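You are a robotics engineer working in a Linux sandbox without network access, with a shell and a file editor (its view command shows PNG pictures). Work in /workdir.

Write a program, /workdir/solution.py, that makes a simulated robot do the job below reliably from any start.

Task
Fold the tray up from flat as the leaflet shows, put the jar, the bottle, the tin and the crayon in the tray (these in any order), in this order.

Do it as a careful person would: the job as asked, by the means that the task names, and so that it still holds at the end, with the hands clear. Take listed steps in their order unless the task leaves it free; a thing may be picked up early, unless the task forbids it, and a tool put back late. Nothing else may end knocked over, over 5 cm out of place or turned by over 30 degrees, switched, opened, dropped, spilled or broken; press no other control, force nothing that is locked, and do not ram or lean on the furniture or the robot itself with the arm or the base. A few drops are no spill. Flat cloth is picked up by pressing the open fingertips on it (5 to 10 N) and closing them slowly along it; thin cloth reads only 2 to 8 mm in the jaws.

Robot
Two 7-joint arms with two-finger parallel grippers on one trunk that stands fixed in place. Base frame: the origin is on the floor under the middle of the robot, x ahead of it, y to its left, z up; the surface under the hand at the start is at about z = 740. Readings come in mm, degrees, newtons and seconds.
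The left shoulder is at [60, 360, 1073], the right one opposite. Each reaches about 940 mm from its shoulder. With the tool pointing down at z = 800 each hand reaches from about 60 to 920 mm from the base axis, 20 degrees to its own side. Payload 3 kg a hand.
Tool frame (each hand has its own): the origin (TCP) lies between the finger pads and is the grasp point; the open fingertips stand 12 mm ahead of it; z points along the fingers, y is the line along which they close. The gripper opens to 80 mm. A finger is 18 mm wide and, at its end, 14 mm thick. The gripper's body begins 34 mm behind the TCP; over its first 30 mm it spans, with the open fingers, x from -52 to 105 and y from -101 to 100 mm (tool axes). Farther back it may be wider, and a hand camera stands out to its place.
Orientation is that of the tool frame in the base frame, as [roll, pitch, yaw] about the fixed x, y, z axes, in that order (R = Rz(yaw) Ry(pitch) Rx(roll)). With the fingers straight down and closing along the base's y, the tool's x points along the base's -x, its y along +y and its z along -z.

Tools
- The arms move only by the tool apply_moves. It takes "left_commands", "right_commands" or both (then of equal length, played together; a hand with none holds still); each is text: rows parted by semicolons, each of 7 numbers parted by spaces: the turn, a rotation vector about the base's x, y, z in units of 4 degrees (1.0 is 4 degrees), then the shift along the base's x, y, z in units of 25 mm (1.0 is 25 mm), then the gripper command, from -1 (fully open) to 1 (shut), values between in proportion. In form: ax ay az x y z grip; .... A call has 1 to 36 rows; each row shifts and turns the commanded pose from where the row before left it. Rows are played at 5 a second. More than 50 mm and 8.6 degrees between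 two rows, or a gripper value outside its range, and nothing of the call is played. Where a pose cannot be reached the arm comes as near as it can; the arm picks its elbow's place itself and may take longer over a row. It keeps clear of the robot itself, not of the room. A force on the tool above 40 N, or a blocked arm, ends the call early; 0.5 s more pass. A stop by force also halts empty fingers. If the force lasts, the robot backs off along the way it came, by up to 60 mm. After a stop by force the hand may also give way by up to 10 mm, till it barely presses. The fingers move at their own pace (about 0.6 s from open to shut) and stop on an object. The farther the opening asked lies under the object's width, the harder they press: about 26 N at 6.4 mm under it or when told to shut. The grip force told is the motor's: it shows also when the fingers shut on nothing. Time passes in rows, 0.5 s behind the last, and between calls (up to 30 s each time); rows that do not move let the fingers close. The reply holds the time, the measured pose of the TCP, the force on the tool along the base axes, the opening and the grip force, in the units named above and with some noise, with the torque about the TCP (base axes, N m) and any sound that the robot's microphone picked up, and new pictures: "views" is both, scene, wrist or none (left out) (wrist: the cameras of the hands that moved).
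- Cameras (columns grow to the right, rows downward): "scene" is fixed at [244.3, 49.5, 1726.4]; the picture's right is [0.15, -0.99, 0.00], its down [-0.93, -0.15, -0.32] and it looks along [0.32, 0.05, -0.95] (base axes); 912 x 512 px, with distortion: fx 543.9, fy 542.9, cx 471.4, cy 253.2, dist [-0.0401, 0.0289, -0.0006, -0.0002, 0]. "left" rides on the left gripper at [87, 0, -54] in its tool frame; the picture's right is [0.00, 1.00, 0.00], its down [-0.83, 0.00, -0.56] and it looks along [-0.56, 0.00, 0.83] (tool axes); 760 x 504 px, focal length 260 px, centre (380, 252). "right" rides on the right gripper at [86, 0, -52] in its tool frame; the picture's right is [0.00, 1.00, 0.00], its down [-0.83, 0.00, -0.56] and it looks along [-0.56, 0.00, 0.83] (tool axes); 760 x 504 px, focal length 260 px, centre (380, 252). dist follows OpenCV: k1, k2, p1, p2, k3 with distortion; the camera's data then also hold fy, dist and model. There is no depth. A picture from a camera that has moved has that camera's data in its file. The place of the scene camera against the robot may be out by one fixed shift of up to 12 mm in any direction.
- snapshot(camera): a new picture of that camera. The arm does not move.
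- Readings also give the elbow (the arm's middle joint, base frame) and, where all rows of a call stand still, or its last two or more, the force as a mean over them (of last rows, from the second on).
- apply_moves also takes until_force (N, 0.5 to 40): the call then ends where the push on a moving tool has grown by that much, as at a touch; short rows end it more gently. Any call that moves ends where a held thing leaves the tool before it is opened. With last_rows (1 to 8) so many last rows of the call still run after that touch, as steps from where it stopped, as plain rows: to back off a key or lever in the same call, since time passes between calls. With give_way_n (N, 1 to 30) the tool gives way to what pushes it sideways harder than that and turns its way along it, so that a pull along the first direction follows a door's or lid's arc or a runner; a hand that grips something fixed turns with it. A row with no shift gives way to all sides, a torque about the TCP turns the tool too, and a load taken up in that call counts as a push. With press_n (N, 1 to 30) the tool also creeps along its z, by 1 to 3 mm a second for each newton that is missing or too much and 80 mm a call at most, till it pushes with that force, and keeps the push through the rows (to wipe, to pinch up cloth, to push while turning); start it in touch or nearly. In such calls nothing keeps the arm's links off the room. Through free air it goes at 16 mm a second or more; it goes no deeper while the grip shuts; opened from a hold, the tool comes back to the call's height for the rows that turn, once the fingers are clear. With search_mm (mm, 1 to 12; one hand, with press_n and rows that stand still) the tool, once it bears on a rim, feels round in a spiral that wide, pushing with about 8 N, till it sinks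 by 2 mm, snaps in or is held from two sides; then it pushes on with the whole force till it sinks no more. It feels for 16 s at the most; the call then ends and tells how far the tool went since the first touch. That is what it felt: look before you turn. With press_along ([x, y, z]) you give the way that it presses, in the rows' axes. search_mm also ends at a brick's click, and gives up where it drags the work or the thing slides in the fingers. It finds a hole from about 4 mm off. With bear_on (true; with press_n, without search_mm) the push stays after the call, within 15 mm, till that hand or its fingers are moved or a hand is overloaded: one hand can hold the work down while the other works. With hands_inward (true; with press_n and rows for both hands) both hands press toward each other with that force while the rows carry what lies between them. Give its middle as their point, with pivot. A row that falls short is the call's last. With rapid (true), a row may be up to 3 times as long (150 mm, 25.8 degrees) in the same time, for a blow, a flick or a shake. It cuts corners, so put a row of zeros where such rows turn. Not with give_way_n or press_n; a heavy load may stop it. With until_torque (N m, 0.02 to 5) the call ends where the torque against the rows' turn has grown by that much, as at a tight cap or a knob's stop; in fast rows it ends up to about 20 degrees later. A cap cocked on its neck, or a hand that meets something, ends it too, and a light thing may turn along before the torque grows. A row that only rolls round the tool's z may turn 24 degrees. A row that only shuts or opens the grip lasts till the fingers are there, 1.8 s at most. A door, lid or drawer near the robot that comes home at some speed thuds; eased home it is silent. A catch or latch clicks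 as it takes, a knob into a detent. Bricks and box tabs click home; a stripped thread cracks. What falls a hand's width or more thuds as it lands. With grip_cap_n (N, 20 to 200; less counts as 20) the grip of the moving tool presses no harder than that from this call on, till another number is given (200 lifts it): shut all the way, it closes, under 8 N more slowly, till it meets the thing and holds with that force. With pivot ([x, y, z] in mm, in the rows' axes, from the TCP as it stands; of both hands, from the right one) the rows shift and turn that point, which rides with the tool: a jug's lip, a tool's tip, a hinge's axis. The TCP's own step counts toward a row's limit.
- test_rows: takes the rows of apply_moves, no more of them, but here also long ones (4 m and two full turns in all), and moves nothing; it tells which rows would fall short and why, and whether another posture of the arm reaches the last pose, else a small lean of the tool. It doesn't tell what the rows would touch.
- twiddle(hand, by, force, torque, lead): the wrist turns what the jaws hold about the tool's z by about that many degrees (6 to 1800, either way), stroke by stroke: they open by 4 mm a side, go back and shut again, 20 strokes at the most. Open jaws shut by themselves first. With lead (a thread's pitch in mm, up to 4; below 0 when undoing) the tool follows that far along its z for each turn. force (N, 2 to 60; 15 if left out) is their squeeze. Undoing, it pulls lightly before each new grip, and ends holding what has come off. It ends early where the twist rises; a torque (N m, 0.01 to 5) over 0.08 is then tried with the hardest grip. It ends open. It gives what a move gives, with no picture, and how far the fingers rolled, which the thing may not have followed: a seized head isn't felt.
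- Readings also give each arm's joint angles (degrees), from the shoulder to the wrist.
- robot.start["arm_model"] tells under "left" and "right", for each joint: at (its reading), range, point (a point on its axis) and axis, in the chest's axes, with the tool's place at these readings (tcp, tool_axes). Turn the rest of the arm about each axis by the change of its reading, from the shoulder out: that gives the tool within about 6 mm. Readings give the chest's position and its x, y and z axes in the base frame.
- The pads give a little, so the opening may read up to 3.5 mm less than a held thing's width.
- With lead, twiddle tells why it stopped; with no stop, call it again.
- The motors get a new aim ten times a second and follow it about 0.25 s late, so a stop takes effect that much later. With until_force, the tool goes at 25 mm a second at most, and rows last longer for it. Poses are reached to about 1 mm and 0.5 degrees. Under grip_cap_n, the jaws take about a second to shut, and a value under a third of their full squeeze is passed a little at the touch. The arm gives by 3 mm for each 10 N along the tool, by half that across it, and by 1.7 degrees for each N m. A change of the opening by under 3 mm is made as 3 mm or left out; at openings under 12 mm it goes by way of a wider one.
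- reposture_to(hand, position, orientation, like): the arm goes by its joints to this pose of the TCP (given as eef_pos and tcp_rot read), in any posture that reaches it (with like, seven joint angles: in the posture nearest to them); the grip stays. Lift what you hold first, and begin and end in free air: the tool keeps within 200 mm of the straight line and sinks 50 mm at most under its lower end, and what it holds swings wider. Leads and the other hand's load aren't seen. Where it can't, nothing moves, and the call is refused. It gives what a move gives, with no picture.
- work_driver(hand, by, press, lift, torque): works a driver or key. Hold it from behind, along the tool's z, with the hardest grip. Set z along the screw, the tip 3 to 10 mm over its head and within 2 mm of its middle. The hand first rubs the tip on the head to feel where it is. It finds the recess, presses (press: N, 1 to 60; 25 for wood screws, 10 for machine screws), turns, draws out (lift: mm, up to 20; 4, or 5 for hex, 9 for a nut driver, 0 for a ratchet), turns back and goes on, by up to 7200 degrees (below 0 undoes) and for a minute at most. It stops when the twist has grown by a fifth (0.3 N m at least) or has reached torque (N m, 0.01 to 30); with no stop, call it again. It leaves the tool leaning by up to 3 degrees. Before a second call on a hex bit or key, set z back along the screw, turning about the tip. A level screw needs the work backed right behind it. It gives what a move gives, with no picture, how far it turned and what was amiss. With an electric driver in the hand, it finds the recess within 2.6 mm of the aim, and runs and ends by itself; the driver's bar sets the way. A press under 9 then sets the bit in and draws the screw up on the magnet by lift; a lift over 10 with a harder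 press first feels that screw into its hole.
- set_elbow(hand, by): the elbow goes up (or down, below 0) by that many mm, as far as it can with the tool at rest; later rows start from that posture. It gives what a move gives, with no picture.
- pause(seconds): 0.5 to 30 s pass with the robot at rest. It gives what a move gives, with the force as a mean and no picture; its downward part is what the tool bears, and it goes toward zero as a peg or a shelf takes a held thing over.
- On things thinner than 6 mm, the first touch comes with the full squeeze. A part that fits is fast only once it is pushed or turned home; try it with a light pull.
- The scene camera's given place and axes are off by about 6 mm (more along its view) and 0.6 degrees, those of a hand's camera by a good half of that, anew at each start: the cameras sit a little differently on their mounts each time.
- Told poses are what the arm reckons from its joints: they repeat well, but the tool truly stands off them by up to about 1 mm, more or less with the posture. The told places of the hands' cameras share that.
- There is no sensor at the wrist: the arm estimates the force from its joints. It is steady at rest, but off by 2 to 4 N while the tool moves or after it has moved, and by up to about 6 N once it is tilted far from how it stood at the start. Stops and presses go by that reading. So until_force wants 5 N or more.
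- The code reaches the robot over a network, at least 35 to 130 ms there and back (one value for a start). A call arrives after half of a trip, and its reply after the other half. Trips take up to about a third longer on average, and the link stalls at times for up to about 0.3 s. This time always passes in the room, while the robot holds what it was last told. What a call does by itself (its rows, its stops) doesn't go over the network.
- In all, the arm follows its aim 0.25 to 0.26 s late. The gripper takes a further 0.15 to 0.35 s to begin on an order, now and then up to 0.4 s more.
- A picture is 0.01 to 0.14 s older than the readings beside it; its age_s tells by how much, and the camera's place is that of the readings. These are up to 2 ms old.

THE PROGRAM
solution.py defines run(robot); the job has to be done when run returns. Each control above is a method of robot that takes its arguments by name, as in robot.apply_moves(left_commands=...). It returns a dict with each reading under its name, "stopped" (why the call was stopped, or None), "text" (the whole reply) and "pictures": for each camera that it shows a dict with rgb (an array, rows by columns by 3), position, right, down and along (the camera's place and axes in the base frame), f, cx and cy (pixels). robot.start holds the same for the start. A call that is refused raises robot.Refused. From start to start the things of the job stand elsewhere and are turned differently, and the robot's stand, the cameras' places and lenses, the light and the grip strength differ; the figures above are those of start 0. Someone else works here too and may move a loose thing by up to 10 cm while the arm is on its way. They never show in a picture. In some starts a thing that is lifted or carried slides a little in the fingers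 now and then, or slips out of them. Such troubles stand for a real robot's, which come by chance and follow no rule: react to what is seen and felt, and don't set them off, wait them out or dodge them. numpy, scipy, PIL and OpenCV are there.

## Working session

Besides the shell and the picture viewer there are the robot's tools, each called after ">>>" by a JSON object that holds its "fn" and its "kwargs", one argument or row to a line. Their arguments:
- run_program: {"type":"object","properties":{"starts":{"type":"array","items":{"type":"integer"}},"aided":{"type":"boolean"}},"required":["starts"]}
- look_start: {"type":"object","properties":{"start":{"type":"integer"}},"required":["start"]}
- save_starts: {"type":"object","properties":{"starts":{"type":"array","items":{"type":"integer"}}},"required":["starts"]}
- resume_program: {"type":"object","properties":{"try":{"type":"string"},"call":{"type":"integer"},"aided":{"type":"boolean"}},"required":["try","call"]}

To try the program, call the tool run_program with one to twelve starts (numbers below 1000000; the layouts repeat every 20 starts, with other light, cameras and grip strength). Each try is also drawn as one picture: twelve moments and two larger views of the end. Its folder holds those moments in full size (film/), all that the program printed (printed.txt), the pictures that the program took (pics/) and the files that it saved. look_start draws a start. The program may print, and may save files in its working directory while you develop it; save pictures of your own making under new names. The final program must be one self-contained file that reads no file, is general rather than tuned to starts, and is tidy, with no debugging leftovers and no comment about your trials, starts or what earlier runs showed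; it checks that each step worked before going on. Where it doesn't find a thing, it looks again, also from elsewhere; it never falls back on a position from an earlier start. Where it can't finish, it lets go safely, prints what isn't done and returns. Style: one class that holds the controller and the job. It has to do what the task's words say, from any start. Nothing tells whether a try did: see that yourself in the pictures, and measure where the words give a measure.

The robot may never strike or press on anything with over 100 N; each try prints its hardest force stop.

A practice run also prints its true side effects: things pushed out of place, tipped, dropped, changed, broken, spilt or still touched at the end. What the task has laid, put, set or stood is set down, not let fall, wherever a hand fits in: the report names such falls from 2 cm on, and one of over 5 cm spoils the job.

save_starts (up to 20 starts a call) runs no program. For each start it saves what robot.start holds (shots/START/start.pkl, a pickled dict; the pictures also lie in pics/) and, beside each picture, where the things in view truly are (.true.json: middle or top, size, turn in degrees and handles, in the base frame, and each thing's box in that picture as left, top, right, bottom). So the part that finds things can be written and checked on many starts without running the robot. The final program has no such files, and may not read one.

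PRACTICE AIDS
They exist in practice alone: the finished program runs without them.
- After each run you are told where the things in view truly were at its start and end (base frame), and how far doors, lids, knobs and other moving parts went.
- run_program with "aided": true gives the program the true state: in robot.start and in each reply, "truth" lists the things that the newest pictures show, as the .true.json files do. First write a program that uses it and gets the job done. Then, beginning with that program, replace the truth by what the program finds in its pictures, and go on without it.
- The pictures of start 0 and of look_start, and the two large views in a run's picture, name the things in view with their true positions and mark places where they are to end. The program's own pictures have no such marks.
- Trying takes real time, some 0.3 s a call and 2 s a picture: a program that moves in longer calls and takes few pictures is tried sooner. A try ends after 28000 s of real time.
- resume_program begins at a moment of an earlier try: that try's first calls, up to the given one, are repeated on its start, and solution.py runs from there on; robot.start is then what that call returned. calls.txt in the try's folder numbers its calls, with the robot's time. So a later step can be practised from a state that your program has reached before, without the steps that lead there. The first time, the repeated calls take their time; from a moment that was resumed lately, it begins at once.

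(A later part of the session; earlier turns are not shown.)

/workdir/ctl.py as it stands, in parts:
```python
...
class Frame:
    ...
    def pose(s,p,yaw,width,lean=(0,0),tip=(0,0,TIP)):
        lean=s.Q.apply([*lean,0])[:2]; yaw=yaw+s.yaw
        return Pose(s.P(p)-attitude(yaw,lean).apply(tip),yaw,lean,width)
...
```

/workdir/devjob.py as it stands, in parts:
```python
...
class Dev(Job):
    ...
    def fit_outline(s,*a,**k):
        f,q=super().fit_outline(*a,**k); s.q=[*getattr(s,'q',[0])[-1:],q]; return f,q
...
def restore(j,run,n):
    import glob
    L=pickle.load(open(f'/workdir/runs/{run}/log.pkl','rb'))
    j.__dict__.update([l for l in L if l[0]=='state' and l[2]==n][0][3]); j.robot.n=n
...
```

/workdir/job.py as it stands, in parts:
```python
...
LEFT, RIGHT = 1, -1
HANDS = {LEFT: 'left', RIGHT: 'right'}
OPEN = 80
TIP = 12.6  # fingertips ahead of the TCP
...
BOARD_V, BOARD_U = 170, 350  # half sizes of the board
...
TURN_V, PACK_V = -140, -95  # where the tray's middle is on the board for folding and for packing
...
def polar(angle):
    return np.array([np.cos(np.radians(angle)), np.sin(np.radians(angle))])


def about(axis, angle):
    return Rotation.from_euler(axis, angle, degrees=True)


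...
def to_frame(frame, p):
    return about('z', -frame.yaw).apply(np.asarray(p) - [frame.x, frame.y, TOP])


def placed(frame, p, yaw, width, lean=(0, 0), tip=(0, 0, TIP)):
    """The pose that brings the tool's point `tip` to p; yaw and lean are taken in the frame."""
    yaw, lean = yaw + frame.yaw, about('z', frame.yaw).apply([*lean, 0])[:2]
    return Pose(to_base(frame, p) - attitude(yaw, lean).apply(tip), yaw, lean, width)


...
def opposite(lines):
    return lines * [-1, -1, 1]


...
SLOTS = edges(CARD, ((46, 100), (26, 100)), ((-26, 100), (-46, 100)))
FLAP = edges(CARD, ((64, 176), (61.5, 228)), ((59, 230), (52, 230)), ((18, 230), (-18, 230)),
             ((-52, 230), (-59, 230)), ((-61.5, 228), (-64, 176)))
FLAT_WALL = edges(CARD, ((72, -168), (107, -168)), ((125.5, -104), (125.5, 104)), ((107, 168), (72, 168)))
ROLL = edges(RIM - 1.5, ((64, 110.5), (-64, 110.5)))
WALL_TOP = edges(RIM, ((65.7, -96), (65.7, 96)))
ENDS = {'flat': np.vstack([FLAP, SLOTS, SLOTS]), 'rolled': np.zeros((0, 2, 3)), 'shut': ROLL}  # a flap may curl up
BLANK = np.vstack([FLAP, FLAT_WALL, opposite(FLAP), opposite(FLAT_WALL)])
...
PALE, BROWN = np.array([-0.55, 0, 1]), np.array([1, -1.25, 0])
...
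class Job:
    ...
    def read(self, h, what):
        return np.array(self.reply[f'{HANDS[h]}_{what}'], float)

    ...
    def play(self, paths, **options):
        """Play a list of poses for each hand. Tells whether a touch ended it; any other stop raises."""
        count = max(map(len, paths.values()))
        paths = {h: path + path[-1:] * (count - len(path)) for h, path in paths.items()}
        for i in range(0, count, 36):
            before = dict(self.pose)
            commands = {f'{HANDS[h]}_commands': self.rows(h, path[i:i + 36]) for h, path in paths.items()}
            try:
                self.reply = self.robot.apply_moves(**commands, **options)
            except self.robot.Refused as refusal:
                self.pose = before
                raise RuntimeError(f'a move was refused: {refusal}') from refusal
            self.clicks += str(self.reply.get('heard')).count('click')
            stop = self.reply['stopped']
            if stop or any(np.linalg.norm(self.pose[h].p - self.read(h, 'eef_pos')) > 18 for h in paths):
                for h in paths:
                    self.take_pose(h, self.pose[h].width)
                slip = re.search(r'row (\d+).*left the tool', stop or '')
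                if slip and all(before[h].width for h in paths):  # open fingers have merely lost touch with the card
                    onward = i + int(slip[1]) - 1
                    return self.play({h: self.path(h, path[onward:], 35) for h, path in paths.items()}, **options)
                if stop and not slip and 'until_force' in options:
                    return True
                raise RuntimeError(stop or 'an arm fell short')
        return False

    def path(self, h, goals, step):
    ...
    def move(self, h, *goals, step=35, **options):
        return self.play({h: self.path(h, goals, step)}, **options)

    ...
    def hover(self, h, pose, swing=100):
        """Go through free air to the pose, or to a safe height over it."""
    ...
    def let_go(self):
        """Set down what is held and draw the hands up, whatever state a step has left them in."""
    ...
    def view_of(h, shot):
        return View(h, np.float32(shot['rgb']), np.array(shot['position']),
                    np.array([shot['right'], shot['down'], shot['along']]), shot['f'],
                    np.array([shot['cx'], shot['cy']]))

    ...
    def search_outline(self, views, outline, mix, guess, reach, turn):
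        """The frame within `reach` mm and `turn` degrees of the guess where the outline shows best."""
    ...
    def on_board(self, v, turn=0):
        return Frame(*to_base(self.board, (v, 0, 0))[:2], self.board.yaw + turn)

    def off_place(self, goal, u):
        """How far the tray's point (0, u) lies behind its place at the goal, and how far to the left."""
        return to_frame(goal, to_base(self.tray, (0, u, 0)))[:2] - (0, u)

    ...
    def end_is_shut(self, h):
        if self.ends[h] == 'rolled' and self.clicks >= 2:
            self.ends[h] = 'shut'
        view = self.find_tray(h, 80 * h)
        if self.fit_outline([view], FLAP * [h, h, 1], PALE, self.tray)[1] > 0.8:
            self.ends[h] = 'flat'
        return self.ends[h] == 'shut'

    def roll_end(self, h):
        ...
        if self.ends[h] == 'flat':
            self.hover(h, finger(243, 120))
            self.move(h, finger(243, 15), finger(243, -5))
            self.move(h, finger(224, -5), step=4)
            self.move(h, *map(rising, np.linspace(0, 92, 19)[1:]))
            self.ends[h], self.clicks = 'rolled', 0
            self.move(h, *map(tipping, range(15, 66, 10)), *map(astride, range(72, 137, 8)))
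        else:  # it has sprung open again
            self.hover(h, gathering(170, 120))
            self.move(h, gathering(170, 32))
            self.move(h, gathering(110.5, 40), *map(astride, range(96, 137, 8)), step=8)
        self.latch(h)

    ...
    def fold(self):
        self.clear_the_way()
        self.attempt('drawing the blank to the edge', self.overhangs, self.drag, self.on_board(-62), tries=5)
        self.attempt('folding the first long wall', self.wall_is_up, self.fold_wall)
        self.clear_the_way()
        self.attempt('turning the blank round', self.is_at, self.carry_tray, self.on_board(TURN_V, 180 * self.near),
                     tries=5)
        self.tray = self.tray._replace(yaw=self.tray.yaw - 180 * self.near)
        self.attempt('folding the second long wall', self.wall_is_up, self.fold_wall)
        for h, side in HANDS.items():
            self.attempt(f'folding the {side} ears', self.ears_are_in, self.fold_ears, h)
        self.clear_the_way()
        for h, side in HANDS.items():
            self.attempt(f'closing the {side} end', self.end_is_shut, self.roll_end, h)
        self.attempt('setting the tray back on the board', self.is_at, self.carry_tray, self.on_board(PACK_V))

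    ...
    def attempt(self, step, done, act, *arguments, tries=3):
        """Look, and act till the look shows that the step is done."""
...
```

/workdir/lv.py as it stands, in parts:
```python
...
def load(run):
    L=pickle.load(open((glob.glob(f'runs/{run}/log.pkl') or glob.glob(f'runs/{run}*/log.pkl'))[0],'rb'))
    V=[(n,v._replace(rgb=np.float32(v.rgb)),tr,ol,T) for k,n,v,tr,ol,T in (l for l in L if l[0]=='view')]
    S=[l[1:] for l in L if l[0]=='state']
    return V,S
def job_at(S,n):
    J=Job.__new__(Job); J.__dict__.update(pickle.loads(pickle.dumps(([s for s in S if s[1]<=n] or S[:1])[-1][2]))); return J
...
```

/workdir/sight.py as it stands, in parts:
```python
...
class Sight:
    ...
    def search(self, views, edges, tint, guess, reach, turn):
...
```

>>> {"fn": "run_program", "kwargs": {
  "starts": [39],
  "aided": true
}}

```text
start 39: the program ran to its end; ended at 543 s after 310 calls; force stops 0; side effects: none; picture: runs/051_start39/film.png
truly, at the start (base frame, mm): tray middle [696.0, 38.0, 759.0], turned -92.0 degrees; jar middle [850.0, 352.0, 784.0], turned -8.0 degrees; tray inside top [700.0, 38.0, 761.0], turned -92.0 degrees; bottle middle [804.0, -294.0, 784.0], turned 49.0 degrees; tin middle [655.0, 358.0, 770.0], turned 157.0 degrees; crayon middle [555.0, -282.0, 767.0], turned -153.0 degrees; tray left inner wall middle [702.0, 239.0, 759.0], turned to 0.0 degrees (shut 90.0, open 0.0); tray left wall top middle [701.0, 208.0, 759.0], turned to 0.0 degrees (shut 90.0, open 0.0); tray left front ear middle [606.0, 175.0, 759.0], turned to 0.0 degrees (shut 90.0, open 0.0); tray left outer wall middle [700.0, 175.0, 759.0], turned to 0.0 degrees (shut 90.0, open 0.0); tray right front ear middle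 [598.0, -94.0, 759.0], turned to 0.0 degrees (shut 90.0, open 0.0); tray left back ear middle [795.0, 170.0, 759.0], turned to 0.0 degrees (shut 90.0, open 0.0); tray front wall middle [601.0, 41.0, 759.0], turned to 0.0 degrees (shut 90.0, open 0.0); tray right inner wall middle [690.0, -164.0, 759.0], turned to 0.0 degrees (shut 90.0, open 0.0); tray right wall top middle [691.0, -132.0, 759.0], turned to 0.0 degrees (shut 90.0, open 0.0); tray right outer wall middle [692.0, -100.0, 759.0], turned to 0.0 degrees (shut 90.0, open 0.0)
truly, at the end (base frame, mm): tray middle [583.0, 35.0, 759.0], turned 89.0 degrees; jar middle [850.0, 353.0, 784.0], turned -8.0 degrees; tray inside top [579.0, 35.0, 761.0], turned 89.0 degrees; bottle middle [804.0, -294.0, 784.0], turned 49.0 degrees; tin middle [722.0, 350.0, 770.0], turned 155.0 degrees; crayon middle [436.0, -272.0, 749.0], turned 178.0 degrees; tray right wall top middle [586.0, 140.0, 818.0], turned to 88.9 degrees (shut 90.0, open 0.0); tray left back ear middle [543.0, -72.0, 788.0], turned to 84.4 degrees (shut 90.0, open 0.0); tray left front ear middle [619.0, -73.0, 788.0], turned to 86.7 degrees (shut 90.0, open 0.0); tray right inner wall middle [586.0, 136.0, 789.0], turned to 90.4 degrees (shut 90.0, open 0.0); tray right outer wall middle [586.0, 143.0, 789.0], turned to 89.5 degrees (shut 90.0, open 0.0); tray left outer wall middle [580.0, -103.0, 760.0], turned to 0.1 degrees (shut 90.0, open 0.0); tray right back ear middle [548.0, 141.0, 788.0], turned to 89.6 degrees (shut 90.0, open 0.0); tray right front ear middle [624.0, 139.0, 788.0], turned to 89.6 degrees (shut 90.0, open 0.0); tray back wall middle [516.0, 36.0, 789.0], turned to 87.9 degrees (shut 90.0, open 0.0); tray front wall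 middle [651.0, 33.0, 789.0], turned to 87.9 degrees (shut 90.0, open 0.0)
truly, parts that move: tray left inner wall turns from 90 (shut) to 0 (open) degrees: 0 at the start, 0 to 0 on the way, -0 at the end; tray left wall top turns from 90 (shut) to 0 (open) degrees: 0 at the start, 0 to 0 on the way, 0 at the end; tray left front ear turns from 90 (shut) to 0 (open) degrees: 0 at the start, -20.7 to 148.7 on the way, 86.7 at the end; tray left outer wall turns from 90 (shut) to 0 (open) degrees: 0 at the start, 0 to 0.5 on the way, 0.1 at the end; tray right front ear turns from 90 (shut) to 0 (open) degrees: 0 at the start, -19.6 to 149.3 on the way, 89.6 at the end; tray left back ear turns from 90 (shut) to 0 (open) degrees: 0 at the start, -21.5 to 145 on the way, 84.4 at the end; tray front wall turns from 90 (shut) to 0 (open) degrees: 0 at the start, 0 to 143.7 on the way, 87.9 at the end; tray right inner wall turns from 90 (shut) to 0 (open) degrees: 0 at the start, 0 to 110.3 on the way, 90.4 at the end
#46 While keeping the crayon out of the way: stopped in row 2 (right hand): the held thing left the tool; the commanded pose is now the measured one
roll at 277
#310 t543 end
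```

```bash
cd /workdir && cat >> devjob.py <<'E'
def refit(j,path,h=LEFT):
    import json
    d=json.load(open(path+'.json')); d['rgb']=cv2.imread(path+'.png')[...,::-1]
    v=j.view_of(h,d); outline=np.vstack([ENDS[j.ends[LEFT]], opposite(ENDS[j.ends[RIGHT]])])
    g=j.search_outline([v],outline,PALE,j.tray,28,8); j.tray,q=j.fit_outline([v],outline,PALE,g); print('refit',np.array(j.tray),q)
def flap(j,h,tag):
    j.robot.snapshot(camera='scene'); T=j.robot.new
    n=['tray %s %s'%('right' if h==LEFT else 'left',k) for k in ('outer wall','wall top','inner wall')]
    if not all(k in T for k in n): j.robot.snapshot(camera=HANDS[h]); T={**T,**j.robot.new}
    out=' '.join('%.0f'%T[k]['now'] if k in T else '?' for k in n)
    if n[0] in T: p=to_frame(j.tray,T[n[0]]['pivot']); out+=' piv %.1f %.1f %.1f'%(p[0],h*p[1],p[2])
    R=Rotation.from_euler('xyz',j.read(h,'tcp_rot'),degrees=True); w=j.read(h,'opening')/2
    tips=sorted([to_frame(j.tray,j.read(h,'eef_pos')+R.apply([0,s*w,TIP]))*[1,h,1] for s in (-1,1)],key=lambda p:p[1])
    F=about('z',-j.tray.yaw).apply(j.read(h,'wrist_force')-j.F0)
    print(f'{tag:6s} in {tips[0][1]:.0f},{tips[0][2]:.0f} out {tips[1][1]:.0f},{tips[1][2]:.0f} F {F[0]:.0f} {h*F[1]:.0f} {F[2]:.0f} |',out)
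E
cat runs/050_start39/pics/296_left.json; cat > solution.py <<'E'
import sys; sys.path.insert(0,'/workdir')
from devjob import *
def run(robot):
    j=Dev(robot); pose=j.pose; restore(j,'051_start39',277); j.pose=pose
    refit(j,'/workdir/runs/050_start39/pics/296_left'); j.F0=np.zeros(3)
    flap(j,LEFT,'stop'); j.robot.snapshot(camera='left'); j.robot.snapshot(camera='right')
E
```

```text
{"position": [583.9, 116.8, 1029.3], "right": [-0.0382, -0.9992, 0.0019], "down": [-0.9968, 0.0382, 0.0709], "along": [-0.071, 0.0009, -0.9975], "f": 260.5, "cx": 380.0, "cy": 252.0, "age_s": 0.024}
```

>>> {"fn": "resume_program", "kwargs": {
  "try": "050_start39",
  "call": 268,
  "aided": true
}}

```text
start 39: the program ran to its end; ended at 491 s after 3 calls; force stops 1, the hardest at 46 N; side effects: touch up right side is still touched; touch up right inner is still touched; touch up front is still touched; touch up back is still touched; picture: runs/052_start39/film.png
truly, at the start (base frame, mm): tray middle [696.0, 38.0, 759.0], turned -92.0 degrees; jar middle [850.0, 352.0, 784.0], turned -8.0 degrees; tray inside top [700.0, 38.0, 761.0], turned -92.0 degrees; bottle middle [804.0, -294.0, 784.0], turned 49.0 degrees; tin middle [655.0, 358.0, 770.0], turned 157.0 degrees; crayon middle [555.0, -282.0, 767.0], turned -153.0 degrees; tray left inner wall middle [702.0, 239.0, 759.0], turned to 0.0 degrees (shut 90.0, open 0.0); tray left wall top middle [701.0, 208.0, 759.0], turned to 0.0 degrees (shut 90.0, open 0.0); tray left front ear middle [606.0, 175.0, 759.0], turned to 0.0 degrees (shut 90.0, open 0.0); tray left outer wall middle [700.0, 175.0, 759.0], turned to 0.0 degrees (shut 90.0, open 0.0); tray right front ear middle [598.0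, -94.0, 759.0], turned to 0.0 degrees (shut 90.0, open 0.0); tray left back ear middle [795.0, 170.0, 759.0], turned to 0.0 degrees (shut 90.0, open 0.0); tray front wall middle [601.0, 41.0, 759.0], turned to 0.0 degrees (shut 90.0, open 0.0); tray right inner wall middle [690.0, -164.0, 759.0], turned to 0.0 degrees (shut 90.0, open 0.0); tray right wall top middle [691.0, -132.0, 759.0], turned to 0.0 degrees (shut 90.0, open 0.0); tray right outer wall middle [692.0, -100.0, 759.0], turned to 0.0 degrees (shut 90.0, open 0.0)
truly, at the end (base frame, mm): tray middle [586.0, 36.0, 759.0], turned 88.0 degrees; jar middle [850.0, 353.0, 784.0], turned -8.0 degrees; tray inside top [582.0, 36.0, 761.0], turned 88.0 degrees; tin middle [724.0, 350.0, 770.0], turned 155.0 degrees; crayon middle [436.0, -271.0, 749.0], turned 178.0 degrees; tray right wall top middle [590.0, 141.0, 819.0], turned to 60.3 degrees (shut 90.0, open 0.0); tray right inner wall middle [589.0, 111.0, 830.0], turned to 10.2 degrees (shut 90.0, open 0.0); tray right outer wall middle [590.0, 144.0, 789.0], turned to 90.4 degrees (shut 90.0, open 0.0); tray left front ear middle [620.0, -71.0, 789.0], turned to 88.8 degrees (shut 90.0, open 0.0); tray left back ear middle [539.0, -71.0, 792.0], turned to 83.7 degrees (shut 90.0, open 0.0); tray right back ear middle [548.0, 140.0, 792.0], turned to 94.8 degrees (shut 90.0, open 0.0); tray left outer wall middle [580.0, -101.0, 760.0], turned to 0.0 degrees (shut 90.0, open 0.0); tray front wall middle [654.0, 33.0, 789.0], turned to 86.2 degrees (shut 90.0, open 0.0); tray left wall top middle [579.0, -134.0, 760.0], turned to -0.0 degrees (shut 90.0, open 0.0); tray back wall middle [514.0, 39.0, 788.0], turned to 80.2 degrees (shut 90.0, open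 0.0); touch-up tray board middle [721.0, 37.0, 749.0], turned -92.0 degrees
truly, parts that move: tray left inner wall turns from 90 (shut) to 0 (open) degrees: 0 at the start, 0 to 0 on the way, -0 at the end; tray left wall top turns from 90 (shut) to 0 (open) degrees: 0 at the start, 0 to 0 on the way, -0 at the end; tray left front ear turns from 90 (shut) to 0 (open) degrees: 0 at the start, -21.4 to 150.6 on the way, 88.8 at the end; tray left outer wall turns from 90 (shut) to 0 (open) degrees: 0 at the start, 0 to 0 on the way, 0 at the end; tray right front ear turns from 90 (shut) to 0 (open) degrees: 0 at the start, -20.9 to 148.7 on the way, 89.9 at the end; tray left back ear turns from 90 (shut) to 0 (open) degrees: 0 at the start, -20.6 to 143.1 on the way, 83.7 at the end; tray front wall turns from 90 (shut) to 0 (open) degrees: 0 at the start, 0 to 144 on the way, 86.2 at the end; tray right inner wall turns from 90 (shut) to 0 (open) degrees: 0 at the start, 0 to 10.2 on the way, 10.2 at the end
refit [583.8  35.2  -1.8] 0.9907407407407407
stop   in 74,74 out 111,58 F 1 0 3 | 90 60 10 piv 2.7 108.9 1.0
```

```bash
cd /workdir && cat > exp2.py <<'E'
from devjob import *
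def poses(self,h):
    corner = min(-53, -BOARD_V - TURN_V - 22 - self.off_place(self.on_board(TURN_V), 230 * h)[0])
    def finger(u, z, v=corner, yaw=90, lean=35, width=0):
        tip = 8.7 * polar(yaw)[1], -h * (14 + width / 2) * polar(yaw)[0], TIP
        return placed(self.tray, (v, h * u, z), yaw * h, width, (0, lean * h), tip)
    def rising(angle):
        def blend(start, end, *values): return np.interp(angle, (start, end), values)
        u, z = [108, 1.5] + blend(0, 30, 115, 112) * polar(angle)
        return finger(u, z, blend(20, 75, corner, 0), blend(25, 85, 90, 0), blend(25, 60, 35, 25), blend(70, 92, 0, 41))
    def on_panel(angle, radius): return [109, 59.5] + 7 * polar(90 + angle / 2) + radius * polar(90 + angle) + 1.5 * polar(angle)
    def tipping(angle): return finger(*on_panel(angle, np.interp(angle, [10, 65], [48, 42])), 0, 0, 25, 41)
    def astride(angle):
        lean = np.interp(angle, [100, 150], [25, 6])
        u, z = on_panel(angle, np.interp(angle, [65, 105, 140], [28, 29, 41]))
        width = (110.5 - u) / polar(lean)[0]
        return placed(self.tray, (0, h * u, z), 0, width, (0, lean * h), (0, -h * width / 2, TIP))
    return finger,rising,tipping,astride
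E
cat > solution.py <<'E'
import sys; sys.path.insert(0,'/workdir')
from exp2 import *
def run(robot):
    j=Dev(robot); pose=j.pose; restore(j,'051_start39',277); j.pose=pose; h=LEFT
    refit(j,'/workdir/runs/050_start39/pics/296_left'); j.F0=j.read(h,'wrist_force')
    finger,rising,tipping,astride=poses(j,h)
    flap(j,h,'risen'); j.robot.snapshot(camera='left')
    for f,A in ((tipping,range(15,66,10)),(astride,range(72,137,8))):
        for a in A:
            try: j.move(h,f(a))
            except RuntimeError as e: print(e); return
            flap(j,h,f.__name__[:3]+str(a))
            if a in (45,65,88,104): j.robot.snapshot(camera='left')
E
```

```text
(no output)
```

>>> {"fn": "resume_program", "kwargs": {
  "try": "050_start39",
  "call": 267,
  "aided": true
}}

```text
start 39: the program ran to its end; ended at 502 s after 36 calls; force stops 0; side effects: touch up right side is still touched; touch up right inner is still touched; touch up front is still touched; touch up back is still touched; picture: runs/053_start39/film.png
truly, at the start (base frame, mm): tray middle [696.0, 38.0, 759.0], turned -92.0 degrees; jar middle [850.0, 352.0, 784.0], turned -8.0 degrees; tray inside top [700.0, 38.0, 761.0], turned -92.0 degrees; bottle middle [804.0, -294.0, 784.0], turned 49.0 degrees; tin middle [655.0, 358.0, 770.0], turned 157.0 degrees; crayon middle [555.0, -282.0, 767.0], turned -153.0 degrees; tray left inner wall middle [702.0, 239.0, 759.0], turned to 0.0 degrees (shut 90.0, open 0.0); tray left wall top middle [701.0, 208.0, 759.0], turned to 0.0 degrees (shut 90.0, open 0.0); tray left front ear middle [606.0, 175.0, 759.0], turned to 0.0 degrees (shut 90.0, open 0.0); tray left outer wall middle [700.0, 175.0, 759.0], turned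 to 0.0 degrees (shut 90.0, open 0.0); tray right front ear middle [598.0, -94.0, 759.0], turned to 0.0 degrees (shut 90.0, open 0.0); tray left back ear middle [795.0, 170.0, 759.0], turned to 0.0 degrees (shut 90.0, open 0.0); tray front wall middle [601.0, 41.0, 759.0], turned to 0.0 degrees (shut 90.0, open 0.0); tray right inner wall middle [690.0, -164.0, 759.0], turned to 0.0 degrees (shut 90.0, open 0.0); tray right wall top middle [691.0, -132.0, 759.0], turned to 0.0 degrees (shut 90.0, open 0.0); tray right outer wall middle [692.0, -100.0, 759.0], turned to 0.0 degrees (shut 90.0, open 0.0)
truly, at the end (base frame, mm): tray middle [585.0, 36.0, 759.0], turned 88.0 degrees; jar middle [850.0, 353.0, 784.0], turned -8.0 degrees; tray inside top [581.0, 36.0, 761.0], turned 88.0 degrees; bottle middle [804.0, -294.0, 784.0], turned 49.0 degrees; tin middle [724.0, 350.0, 770.0], turned 155.0 degrees; crayon middle [436.0, -271.0, 749.0], turned 178.0 degrees; tray right inner wall middle [587.0, 117.0, 801.0], turned to 72.2 degrees (shut 90.0, open 0.0); tray right wall top middle [588.0, 141.0, 819.0], turned to 61.6 degrees (shut 90.0, open 0.0); tray right outer wall middle [588.0, 144.0, 789.0], turned to 90.4 degrees (shut 90.0, open 0.0); tray right back ear middle [547.0, 141.0, 791.0], turned to 93.4 degrees (shut 90.0, open 0.0); tray left front ear middle [620.0, -71.0, 789.0], turned to 88.8 degrees (shut 90.0, open 0.0); tray left back ear middle [539.0, -71.0, 791.0], turned to 83.7 degrees (shut 90.0, open 0.0); tray left outer wall middle [580.0, -101.0, 759.0], turned to 0.0 degrees (shut 90.0, open 0.0); tray front wall middle [653.0, 34.0, 789.0], turned to 86.1 degrees (shut 90.0, open 0.0); tray left wall top middle [579.0, -134.0, 760.0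], turned to -0.0 degrees (shut 90.0, open 0.0); tray back wall middle [514.0, 39.0, 788.0], turned to 81.1 degrees (shut 90.0, open 0.0)
truly, parts that move: tray left inner wall turns from 90 (shut) to 0 (open) degrees: 0 at the start, 0 to 0 on the way, -0 at the end; tray left wall top turns from 90 (shut) to 0 (open) degrees: 0 at the start, 0 to 0 on the way, -0 at the end; tray left front ear turns from 90 (shut) to 0 (open) degrees: 0 at the start, -21.4 to 150.6 on the way, 88.8 at the end; tray left outer wall turns from 90 (shut) to 0 (open) degrees: 0 at the start, 0 to 0 on the way, 0 at the end; tray right front ear turns from 90 (shut) to 0 (open) degrees: 0 at the start, -20.9 to 148.7 on the way, 90 at the end; tray left back ear turns from 90 (shut) to 0 (open) degrees: 0 at the start, -20.6 to 143.1 on the way, 83.7 at the end; tray front wall turns from 90 (shut) to 0 (open) degrees: 0 at the start, 0 to 144 on the way, 86.1 at the end; tray right inner wall turns from 90 (shut) to 0 (open) degrees: 0 at the start, 0 to 72.2 on the way, 72.2 at the end
refit [583.8  35.2  -1.8] 0.9907407407407407
risen  in 117,108 out 155,90 F 0 0 0 | 89 5 5 piv 0.7 108.9 1.0
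tip15  in 110,107 out 147,90 F -0 1 -1 | 90 8 7 piv 0.7 108.9 1.0
tip25  in 101,104 out 139,87 F -0 1 0 | 90 13 11 piv 0.7 108.9 1.0
tip35  in 94,99 out 132,82 F -1 0 2 | 90 19 14 piv 0.7 108.9 1.0
tip45  in 88,93 out 125,76 F -0 -0 3 | 90 29 14 piv 0.7 108.9 1.0
tip55  in 83,86 out 121,69 F -1 -0 2 | 90 38 14 piv 0.7 108.9 1.0
tip65  in 79,80 out 117,62 F -0 -2 2 | 90 48 13 piv 0.7 108.9 1.0
ast72  in 78,76 out 110,61 F 0 -0 1 | 90 53 12 piv 0.7 108.9 1.0
ast80  in 77,74 out 109,59 F -2 0 6 | 90 56 12 piv 0.7 108.9 1.0
ast88  in 76,74 out 109,59 F -5 2 19 | 90 58 12 piv 0.7 108.9 1.0
ast96  in 74,64 out 110,48 F -3 1 5 | 90 72 15 piv 0.7 108.9 1.0
ast104 in 74,61 out 110,45 F -2 -0 5 | 90 70 23 piv 0.7 108.9 1.0
ast112 in 74,55 out 110,41 F -1 1 5 | 90 64 43 piv 0.7 108.9 1.0
ast120 in 73,49 out 110,37 F 0 -1 4 | 91 61 56 piv 0.7 108.9 1.0
ast128 in 72,42 out 110,32 F 0 1 3 | 90 62 62 piv 0.7 108.9 1.0
ast136 in 74,36 out 110,29 F -1 0 4 | 90 62 72 piv 0.7 108.9 1.0
```

```bash
cd /workdir && cp job.py job_v2.py && python3 - <<'E'
s=open('job.py').read()
s=s.replace("""            width = (110.5 - u) / polar(lean)[0]
            return placed(self.tray, (0, h * u, z), 0, width, (0, lean * h), (0, -h * width / 2, TIP))

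        def gathering(u, z):
            return placed(self.tray, (0, h * u, z), 0, OPEN, (0, 45 * h), (0, h * OPEN / 2, TIP))
""","""            outer = np.interp(angle, [84, 104], [117, 110.5])  # that finger passes the roll before it closes in
            width = (outer - u) / polar(lean)[0]
            return placed(self.tray, (0, h * u, z), 0, width, (0, lean * h), (0, -h * width / 2, TIP))

        def gathering(u, z, width=OPEN):
            return placed(self.tray, (0, h * u, z), 0, width, (0, 45 * h), (0, h * width / 2, TIP))
""")
s=s.replace("""            self.hover(h, gathering(170, 120))
            self.move(h, gathering(170, 32))
            self.move(h, gathering(110.5, 40), *map(astride, range(96, 137, 8)), step=8)
""","""            self.hover(h, gathering(245, 120))
            self.move(h, gathering(245, 32))
            self.move(h, gathering(150, 32), gathering(110.5, 40, 50), *map(astride, range(104, 137, 8)), step=8)
""")
s=s.replace("""        if self.fit_outline([view], FLAP * [h, h, 1], PALE, self.tray)[1] > 0.8:
            self.ends[h] = 'flat'
""","""        for angle in range(0, 41, 8):
            flap = about('x', angle).apply((FLAP - HINGE).reshape(-1, 3)).reshape(FLAP.shape) + HINGE
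            if self.fit_outline([view], flap * [h, h, 1], PALE, self.tray)[1] > 0.8:
                self.ends[h] = 'flat'
""")
s=s.replace("""FLAT_WALL = edges""","""HINGE = np.array([0, 108, 1.5])
FLAT_WALL = edges""")
open('job.py','w').write(s)
E
python3 - <<'E'
import sys; sys.path.insert(0,'/workdir')
import os; os.chdir('/workdir')
from lv import *
import json
V,S=load('051_start39'); J=job_at(S,277)
for n in ('296','323','339','366'):
    p=f'runs/050_start39/pics/{n}_left'; d=json.load(open(p+'.json')); d['rgb']=cv2.imread(p+'.png')[...,::-1]; v=J.view_of(LEFT,d)
    ol=np.vstack([SLOTS,SLOTS,opposite(ENDS['flat'])]); g=J.search_outline([v],ol,PALE,J.tray,28,8); J.tray,q=J.fit_outline([v],ol,PALE,g)
    print(n,q,[round(J.fit_outline([v],about('x', a).apply((FLAP - HINGE).reshape(-1, 3)).reshape(FLAP.shape) + HINGE,PALE,J.tray)[1],2) for a in range(0,57,8)])
E
cat > solution.py <<'E'
import sys; sys.path.insert(0,'/workdir')
from devjob import *
class D(Dev):
    def move(s,h,*g,**k):
        r=super().move(h,*g,**k)
        if len(g)>4: flap(s,h,'move')
        return r
def run(robot):
    j=D(robot); pose=j.pose; restore(j,'051_start39',277); j.pose=pose; h=LEFT
    refit(j,'/workdir/runs/050_start39/pics/296_left'); j.F0=j.read(h,'wrist_force'); j.ends[h]='rolled'
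    j.pose[RIGHT]=j.pose[RIGHT]._replace(width=0)
    j.let_go(); flap(j,h,'sprung')
    for h in HANDS: j.attempt('closing',j.end_is_shut,j.roll_end,h)
    print(open('log.txt').read())
E
```

```text
296 1.0 [np.float64(1.0), np.float64(0.67), np.float64(0.0), np.float64(0.15), np.float64(0.21), np.float64(0.0), np.float64(0.18), np.float64(0.21)]
323 1.0 [np.float64(0.0), np.float64(0.03), np.float64(0.0), np.float64(0.0), np.float64(0.24), np.float64(0.03), np.float64(0.42), np.float64(0.24)]
339 0.9864864864864865 [np.float64(0.0), np.float64(0.0), np.float64(0.03), np.float64(0.0), np.float64(0.03), np.float64(0.0), np.float64(0.64), np.float64(0.24)]
366 1.0 [np.float64(0.0), np.float64(0.0), np.float64(0.0), np.float64(0.03), np.float64(0.0), np.float64(0.0), np.float64(0.27), np.float64(0.24)]
```

>>> {"fn": "resume_program", "kwargs": {
  "try": "050_start39",
  "call": 268,
  "aided": true
}}

```text
start 39: the program ran to its end; ended at 737 s after 149 calls; force stops 1, the hardest at 46 N; side effects: none; picture: runs/054_start39/film.png
truly, at the start (base frame, mm): tray middle [696.0, 38.0, 759.0], turned -92.0 degrees; jar middle [850.0, 352.0, 784.0], turned -8.0 degrees; tray inside top [700.0, 38.0, 761.0], turned -92.0 degrees; bottle middle [804.0, -294.0, 784.0], turned 49.0 degrees; tin middle [655.0, 358.0, 770.0], turned 157.0 degrees; crayon middle [555.0, -282.0, 767.0], turned -153.0 degrees; tray left inner wall middle [702.0, 239.0, 759.0], turned to 0.0 degrees (shut 90.0, open 0.0); tray left wall top middle [701.0, 208.0, 759.0], turned to 0.0 degrees (shut 90.0, open 0.0); tray left front ear middle [606.0, 175.0, 759.0], turned to 0.0 degrees (shut 90.0, open 0.0); tray left outer wall middle [700.0, 175.0,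 759.0], turned to 0.0 degrees (shut 90.0, open 0.0); tray right front ear middle [598.0, -94.0, 759.0], turned to 0.0 degrees (shut 90.0, open 0.0); tray left back ear middle [795.0, 170.0, 759.0], turned to 0.0 degrees (shut 90.0, open 0.0); tray front wall middle [601.0, 41.0, 759.0], turned to 0.0 degrees (shut 90.0, open 0.0); tray right inner wall middle [690.0, -164.0, 759.0], turned to 0.0 degrees (shut 90.0, open 0.0); tray right wall top middle [691.0, -132.0, 759.0], turned to 0.0 degrees (shut 90.0, open 0.0); tray right outer wall middle [692.0, -100.0, 759.0], turned to 0.0 degrees (shut 90.0, open 0.0)
truly, at the end (base frame, mm): tray middle [581.0, 39.0, 759.0], turned 87.0 degrees; jar middle [850.0, 352.0, 784.0], turned -8.0 degrees; tray inside top [577.0, 39.0, 761.0], turned 87.0 degrees; bottle middle [804.0, -294.0, 784.0], turned 49.0 degrees; tin middle [724.0, 350.0, 770.0], turned 155.0 degrees; crayon middle [436.0, -271.0, 749.0], turned 178.0 degrees; tray right wall top middle [586.0, 144.0, 818.0], turned to 89.0 degrees (shut 90.0, open 0.0); tray left wall top middle [577.0, -67.0, 818.0], turned to 90.4 degrees (shut 90.0, open 0.0); tray right outer wall middle [587.0, 147.0, 789.0], turned to 89.5 degrees (shut 90.0, open 0.0); tray left outer wall middle [576.0, -70.0, 789.0], turned to 89.5 degrees (shut 90.0, open 0.0); tray left back ear middle [540.0, -65.0, 788.0], turned to 89.6 degrees (shut 90.0, open 0.0); tray right inner wall middle [586.0, 140.0, 789.0], turned to 90.3 degrees (shut 90.0, open 0.0); tray left inner wall middle [577.0, -63.0, 789.0], turned to 88.9 degrees (shut 90.0, open 0.0); tray left front ear middle [614.0, -68.0, 788.0], turned to 89.6 degrees (shut 90.0, open 0.0); tray right front ear middle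 [623.0, 142.0, 788.0], turned to 89.6 degrees (shut 90.0, open 0.0); tray back wall middle [515.0, 42.0, 789.0], turned to 89.3 degrees (shut 90.0, open 0.0)
truly, parts that move: tray left inner wall turns from 90 (shut) to 0 (open) degrees: 0 at the start, 0 to 106.4 on the way, 88.9 at the end; tray left wall top turns from 90 (shut) to 0 (open) degrees: 0 at the start, 0 to 99.8 on the way, 90.4 at the end; tray left front ear turns from 90 (shut) to 0 (open) degrees: 0 at the start, 0 to 90 on the way, 89.6 at the end; tray left outer wall turns from 90 (shut) to 0 (open) degrees: 0 at the start, 0 to 90.4 on the way, 89.5 at the end; tray right front ear turns from 90 (shut) to 0 (open) degrees: 0 at the start, 0 to 90.9 on the way, 89.6 at the end; tray left back ear turns from 90 (shut) to 0 (open) degrees: 0 at the start, 0 to 90 on the way, 89.6 at the end; tray front wall turns from 90 (shut) to 0 (open) degrees: 0 at the start, 0 to 89.3 on the way, 89.3 at the end; tray right inner wall turns from 90 (shut) to 0 (open) degrees: 0 at the start, 0 to 110.1 on the way, 90.3 at the end
refit [583.8  35.2  -1.8] 0.9907407407407407
sprung in 70,132 out 116,112 F -1 -0 -3 | 62 34 2 piv 2.2 95.9 1.0
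move   in 76,38 out 112,31 F -1 5 3 | 90 92 37 piv -0.8 110.9 1.0
#317 While closing: stopped in row 3 (left hand): the held thing left the tool; the commanded pose is now the measured one
move   in 76,37 out 112,30 F -0 7 3 | 90 89 42 piv -1.3 111.0 1.0
move   in 117,108 out 154,91 F 1 1 -2 | 88 6 5 piv 1.0 108.0 1.0
move   in 73,36 out 108,29 F -0 -2 0 | 90 100 31 piv 1.0 108.0 1.0
#284 t499 closing
  tray v-135 u-29 y-0.4 q1.00 err 1 -4 -0.3 F=86 B=81 LF=89 LB=84 RF=87 RB=87 Ro=50 Rt=32 Ri=2
  tray v-139 u-0 y-0.3 q1.00 err 0 -3 -0.1 F=85 B=86 LF=89 LB=84 RF=87 RB=87 Ro=49 Rt=32 Ri=1
!! #317 While closing: stopped in row 3 (left hand): the held thing left the tool; the commanded pose is now the measured one
  tray v-141 u0 y-0.3 q0.74 err 0 -3 -0.1 F=85 B=86 LF=88 LB=83 RF=88 RB=88 Ro=52 Rt=54 Ri=28
   press o9.7 clicks 2
  tray v-142 u-1 y-0.3 q0.82 err 1 -2 -0.2 F=88 B=88 LF=88 LB=83 RF=90 RB=90 Ro=90 Rt=89 Ri=90
#377 t653 closing
  tray v-141 u0 y-0.5 q1.00 err 2 -0 -0.3 F=88 B=88 LF=88 LB=83 RF=90 RB=90 Ro=90 Rt=89 Ri=90
   press o9.9 clicks 2
  tray v-140 u0 y-1.0 q1.00 err 1 -0 -0.0 F=89 B=89 LF=90 LB=90 RF=90 RB=90 Lo=90 Lt=90 Li=89 Ro=90 Rt=89 Ri=90
```

```bash
cd /workdir && python3 - <<'E'
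s=open('job.py').read()
old="""                slip = re.search(r'row (\\d+).*left the tool', stop or '')
                if slip and all(before[h].width for h in paths):  # open fingers have merely lost touch with the card
"""
new="""                slip = re.search(r'row (\\d+) \\((\\w+) hand.*left the tool', stop or '')
                if slip and before[LEFT if slip[2] == 'left' else RIGHT].width:  # open fingers only lost touch
"""
assert old in s
s=s.replace(old,new)
old="""'rolled': np.zeros((0, 2, 3)), 'shut': ROLL}  # a flap may curl up"""
assert old in s
s=s.replace(old,"""'rolled': SLOTS, 'shut': ROLL}  # a flat flap may curl up""")
old="""                if stop and not slip and 'until_force' in options:"""
assert old in s
s=s.replace(old,"""                if stop and 'left the tool' not in stop and 'until_force' in options:""")
old="""            self.attempt(f'closing the {side} end', self.end_is_shut, self.roll_end, h)"""
assert old in s
s=s.replace(old,"""            self.attempt(f'closing the {side} end', self.end_is_shut, self.roll_end, h, tries=6)""")
open('job.py','w').write(s)
E
grep -rh "left the tool" runs/*/printed.txt | sed 's/.*stopped in row [0-9]*//' | sort | uniq -c; cp job.py solution.py; python3 -c "import solution"
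```

```text
      1  (left hand): the held thing left the tool; the commanded pose is now the 
      6  (left hand): the held thing left the tool; the commanded pose is now the measured one
      3  (right hand): the held thing left the tool; the commanded pose is now the measured one
```

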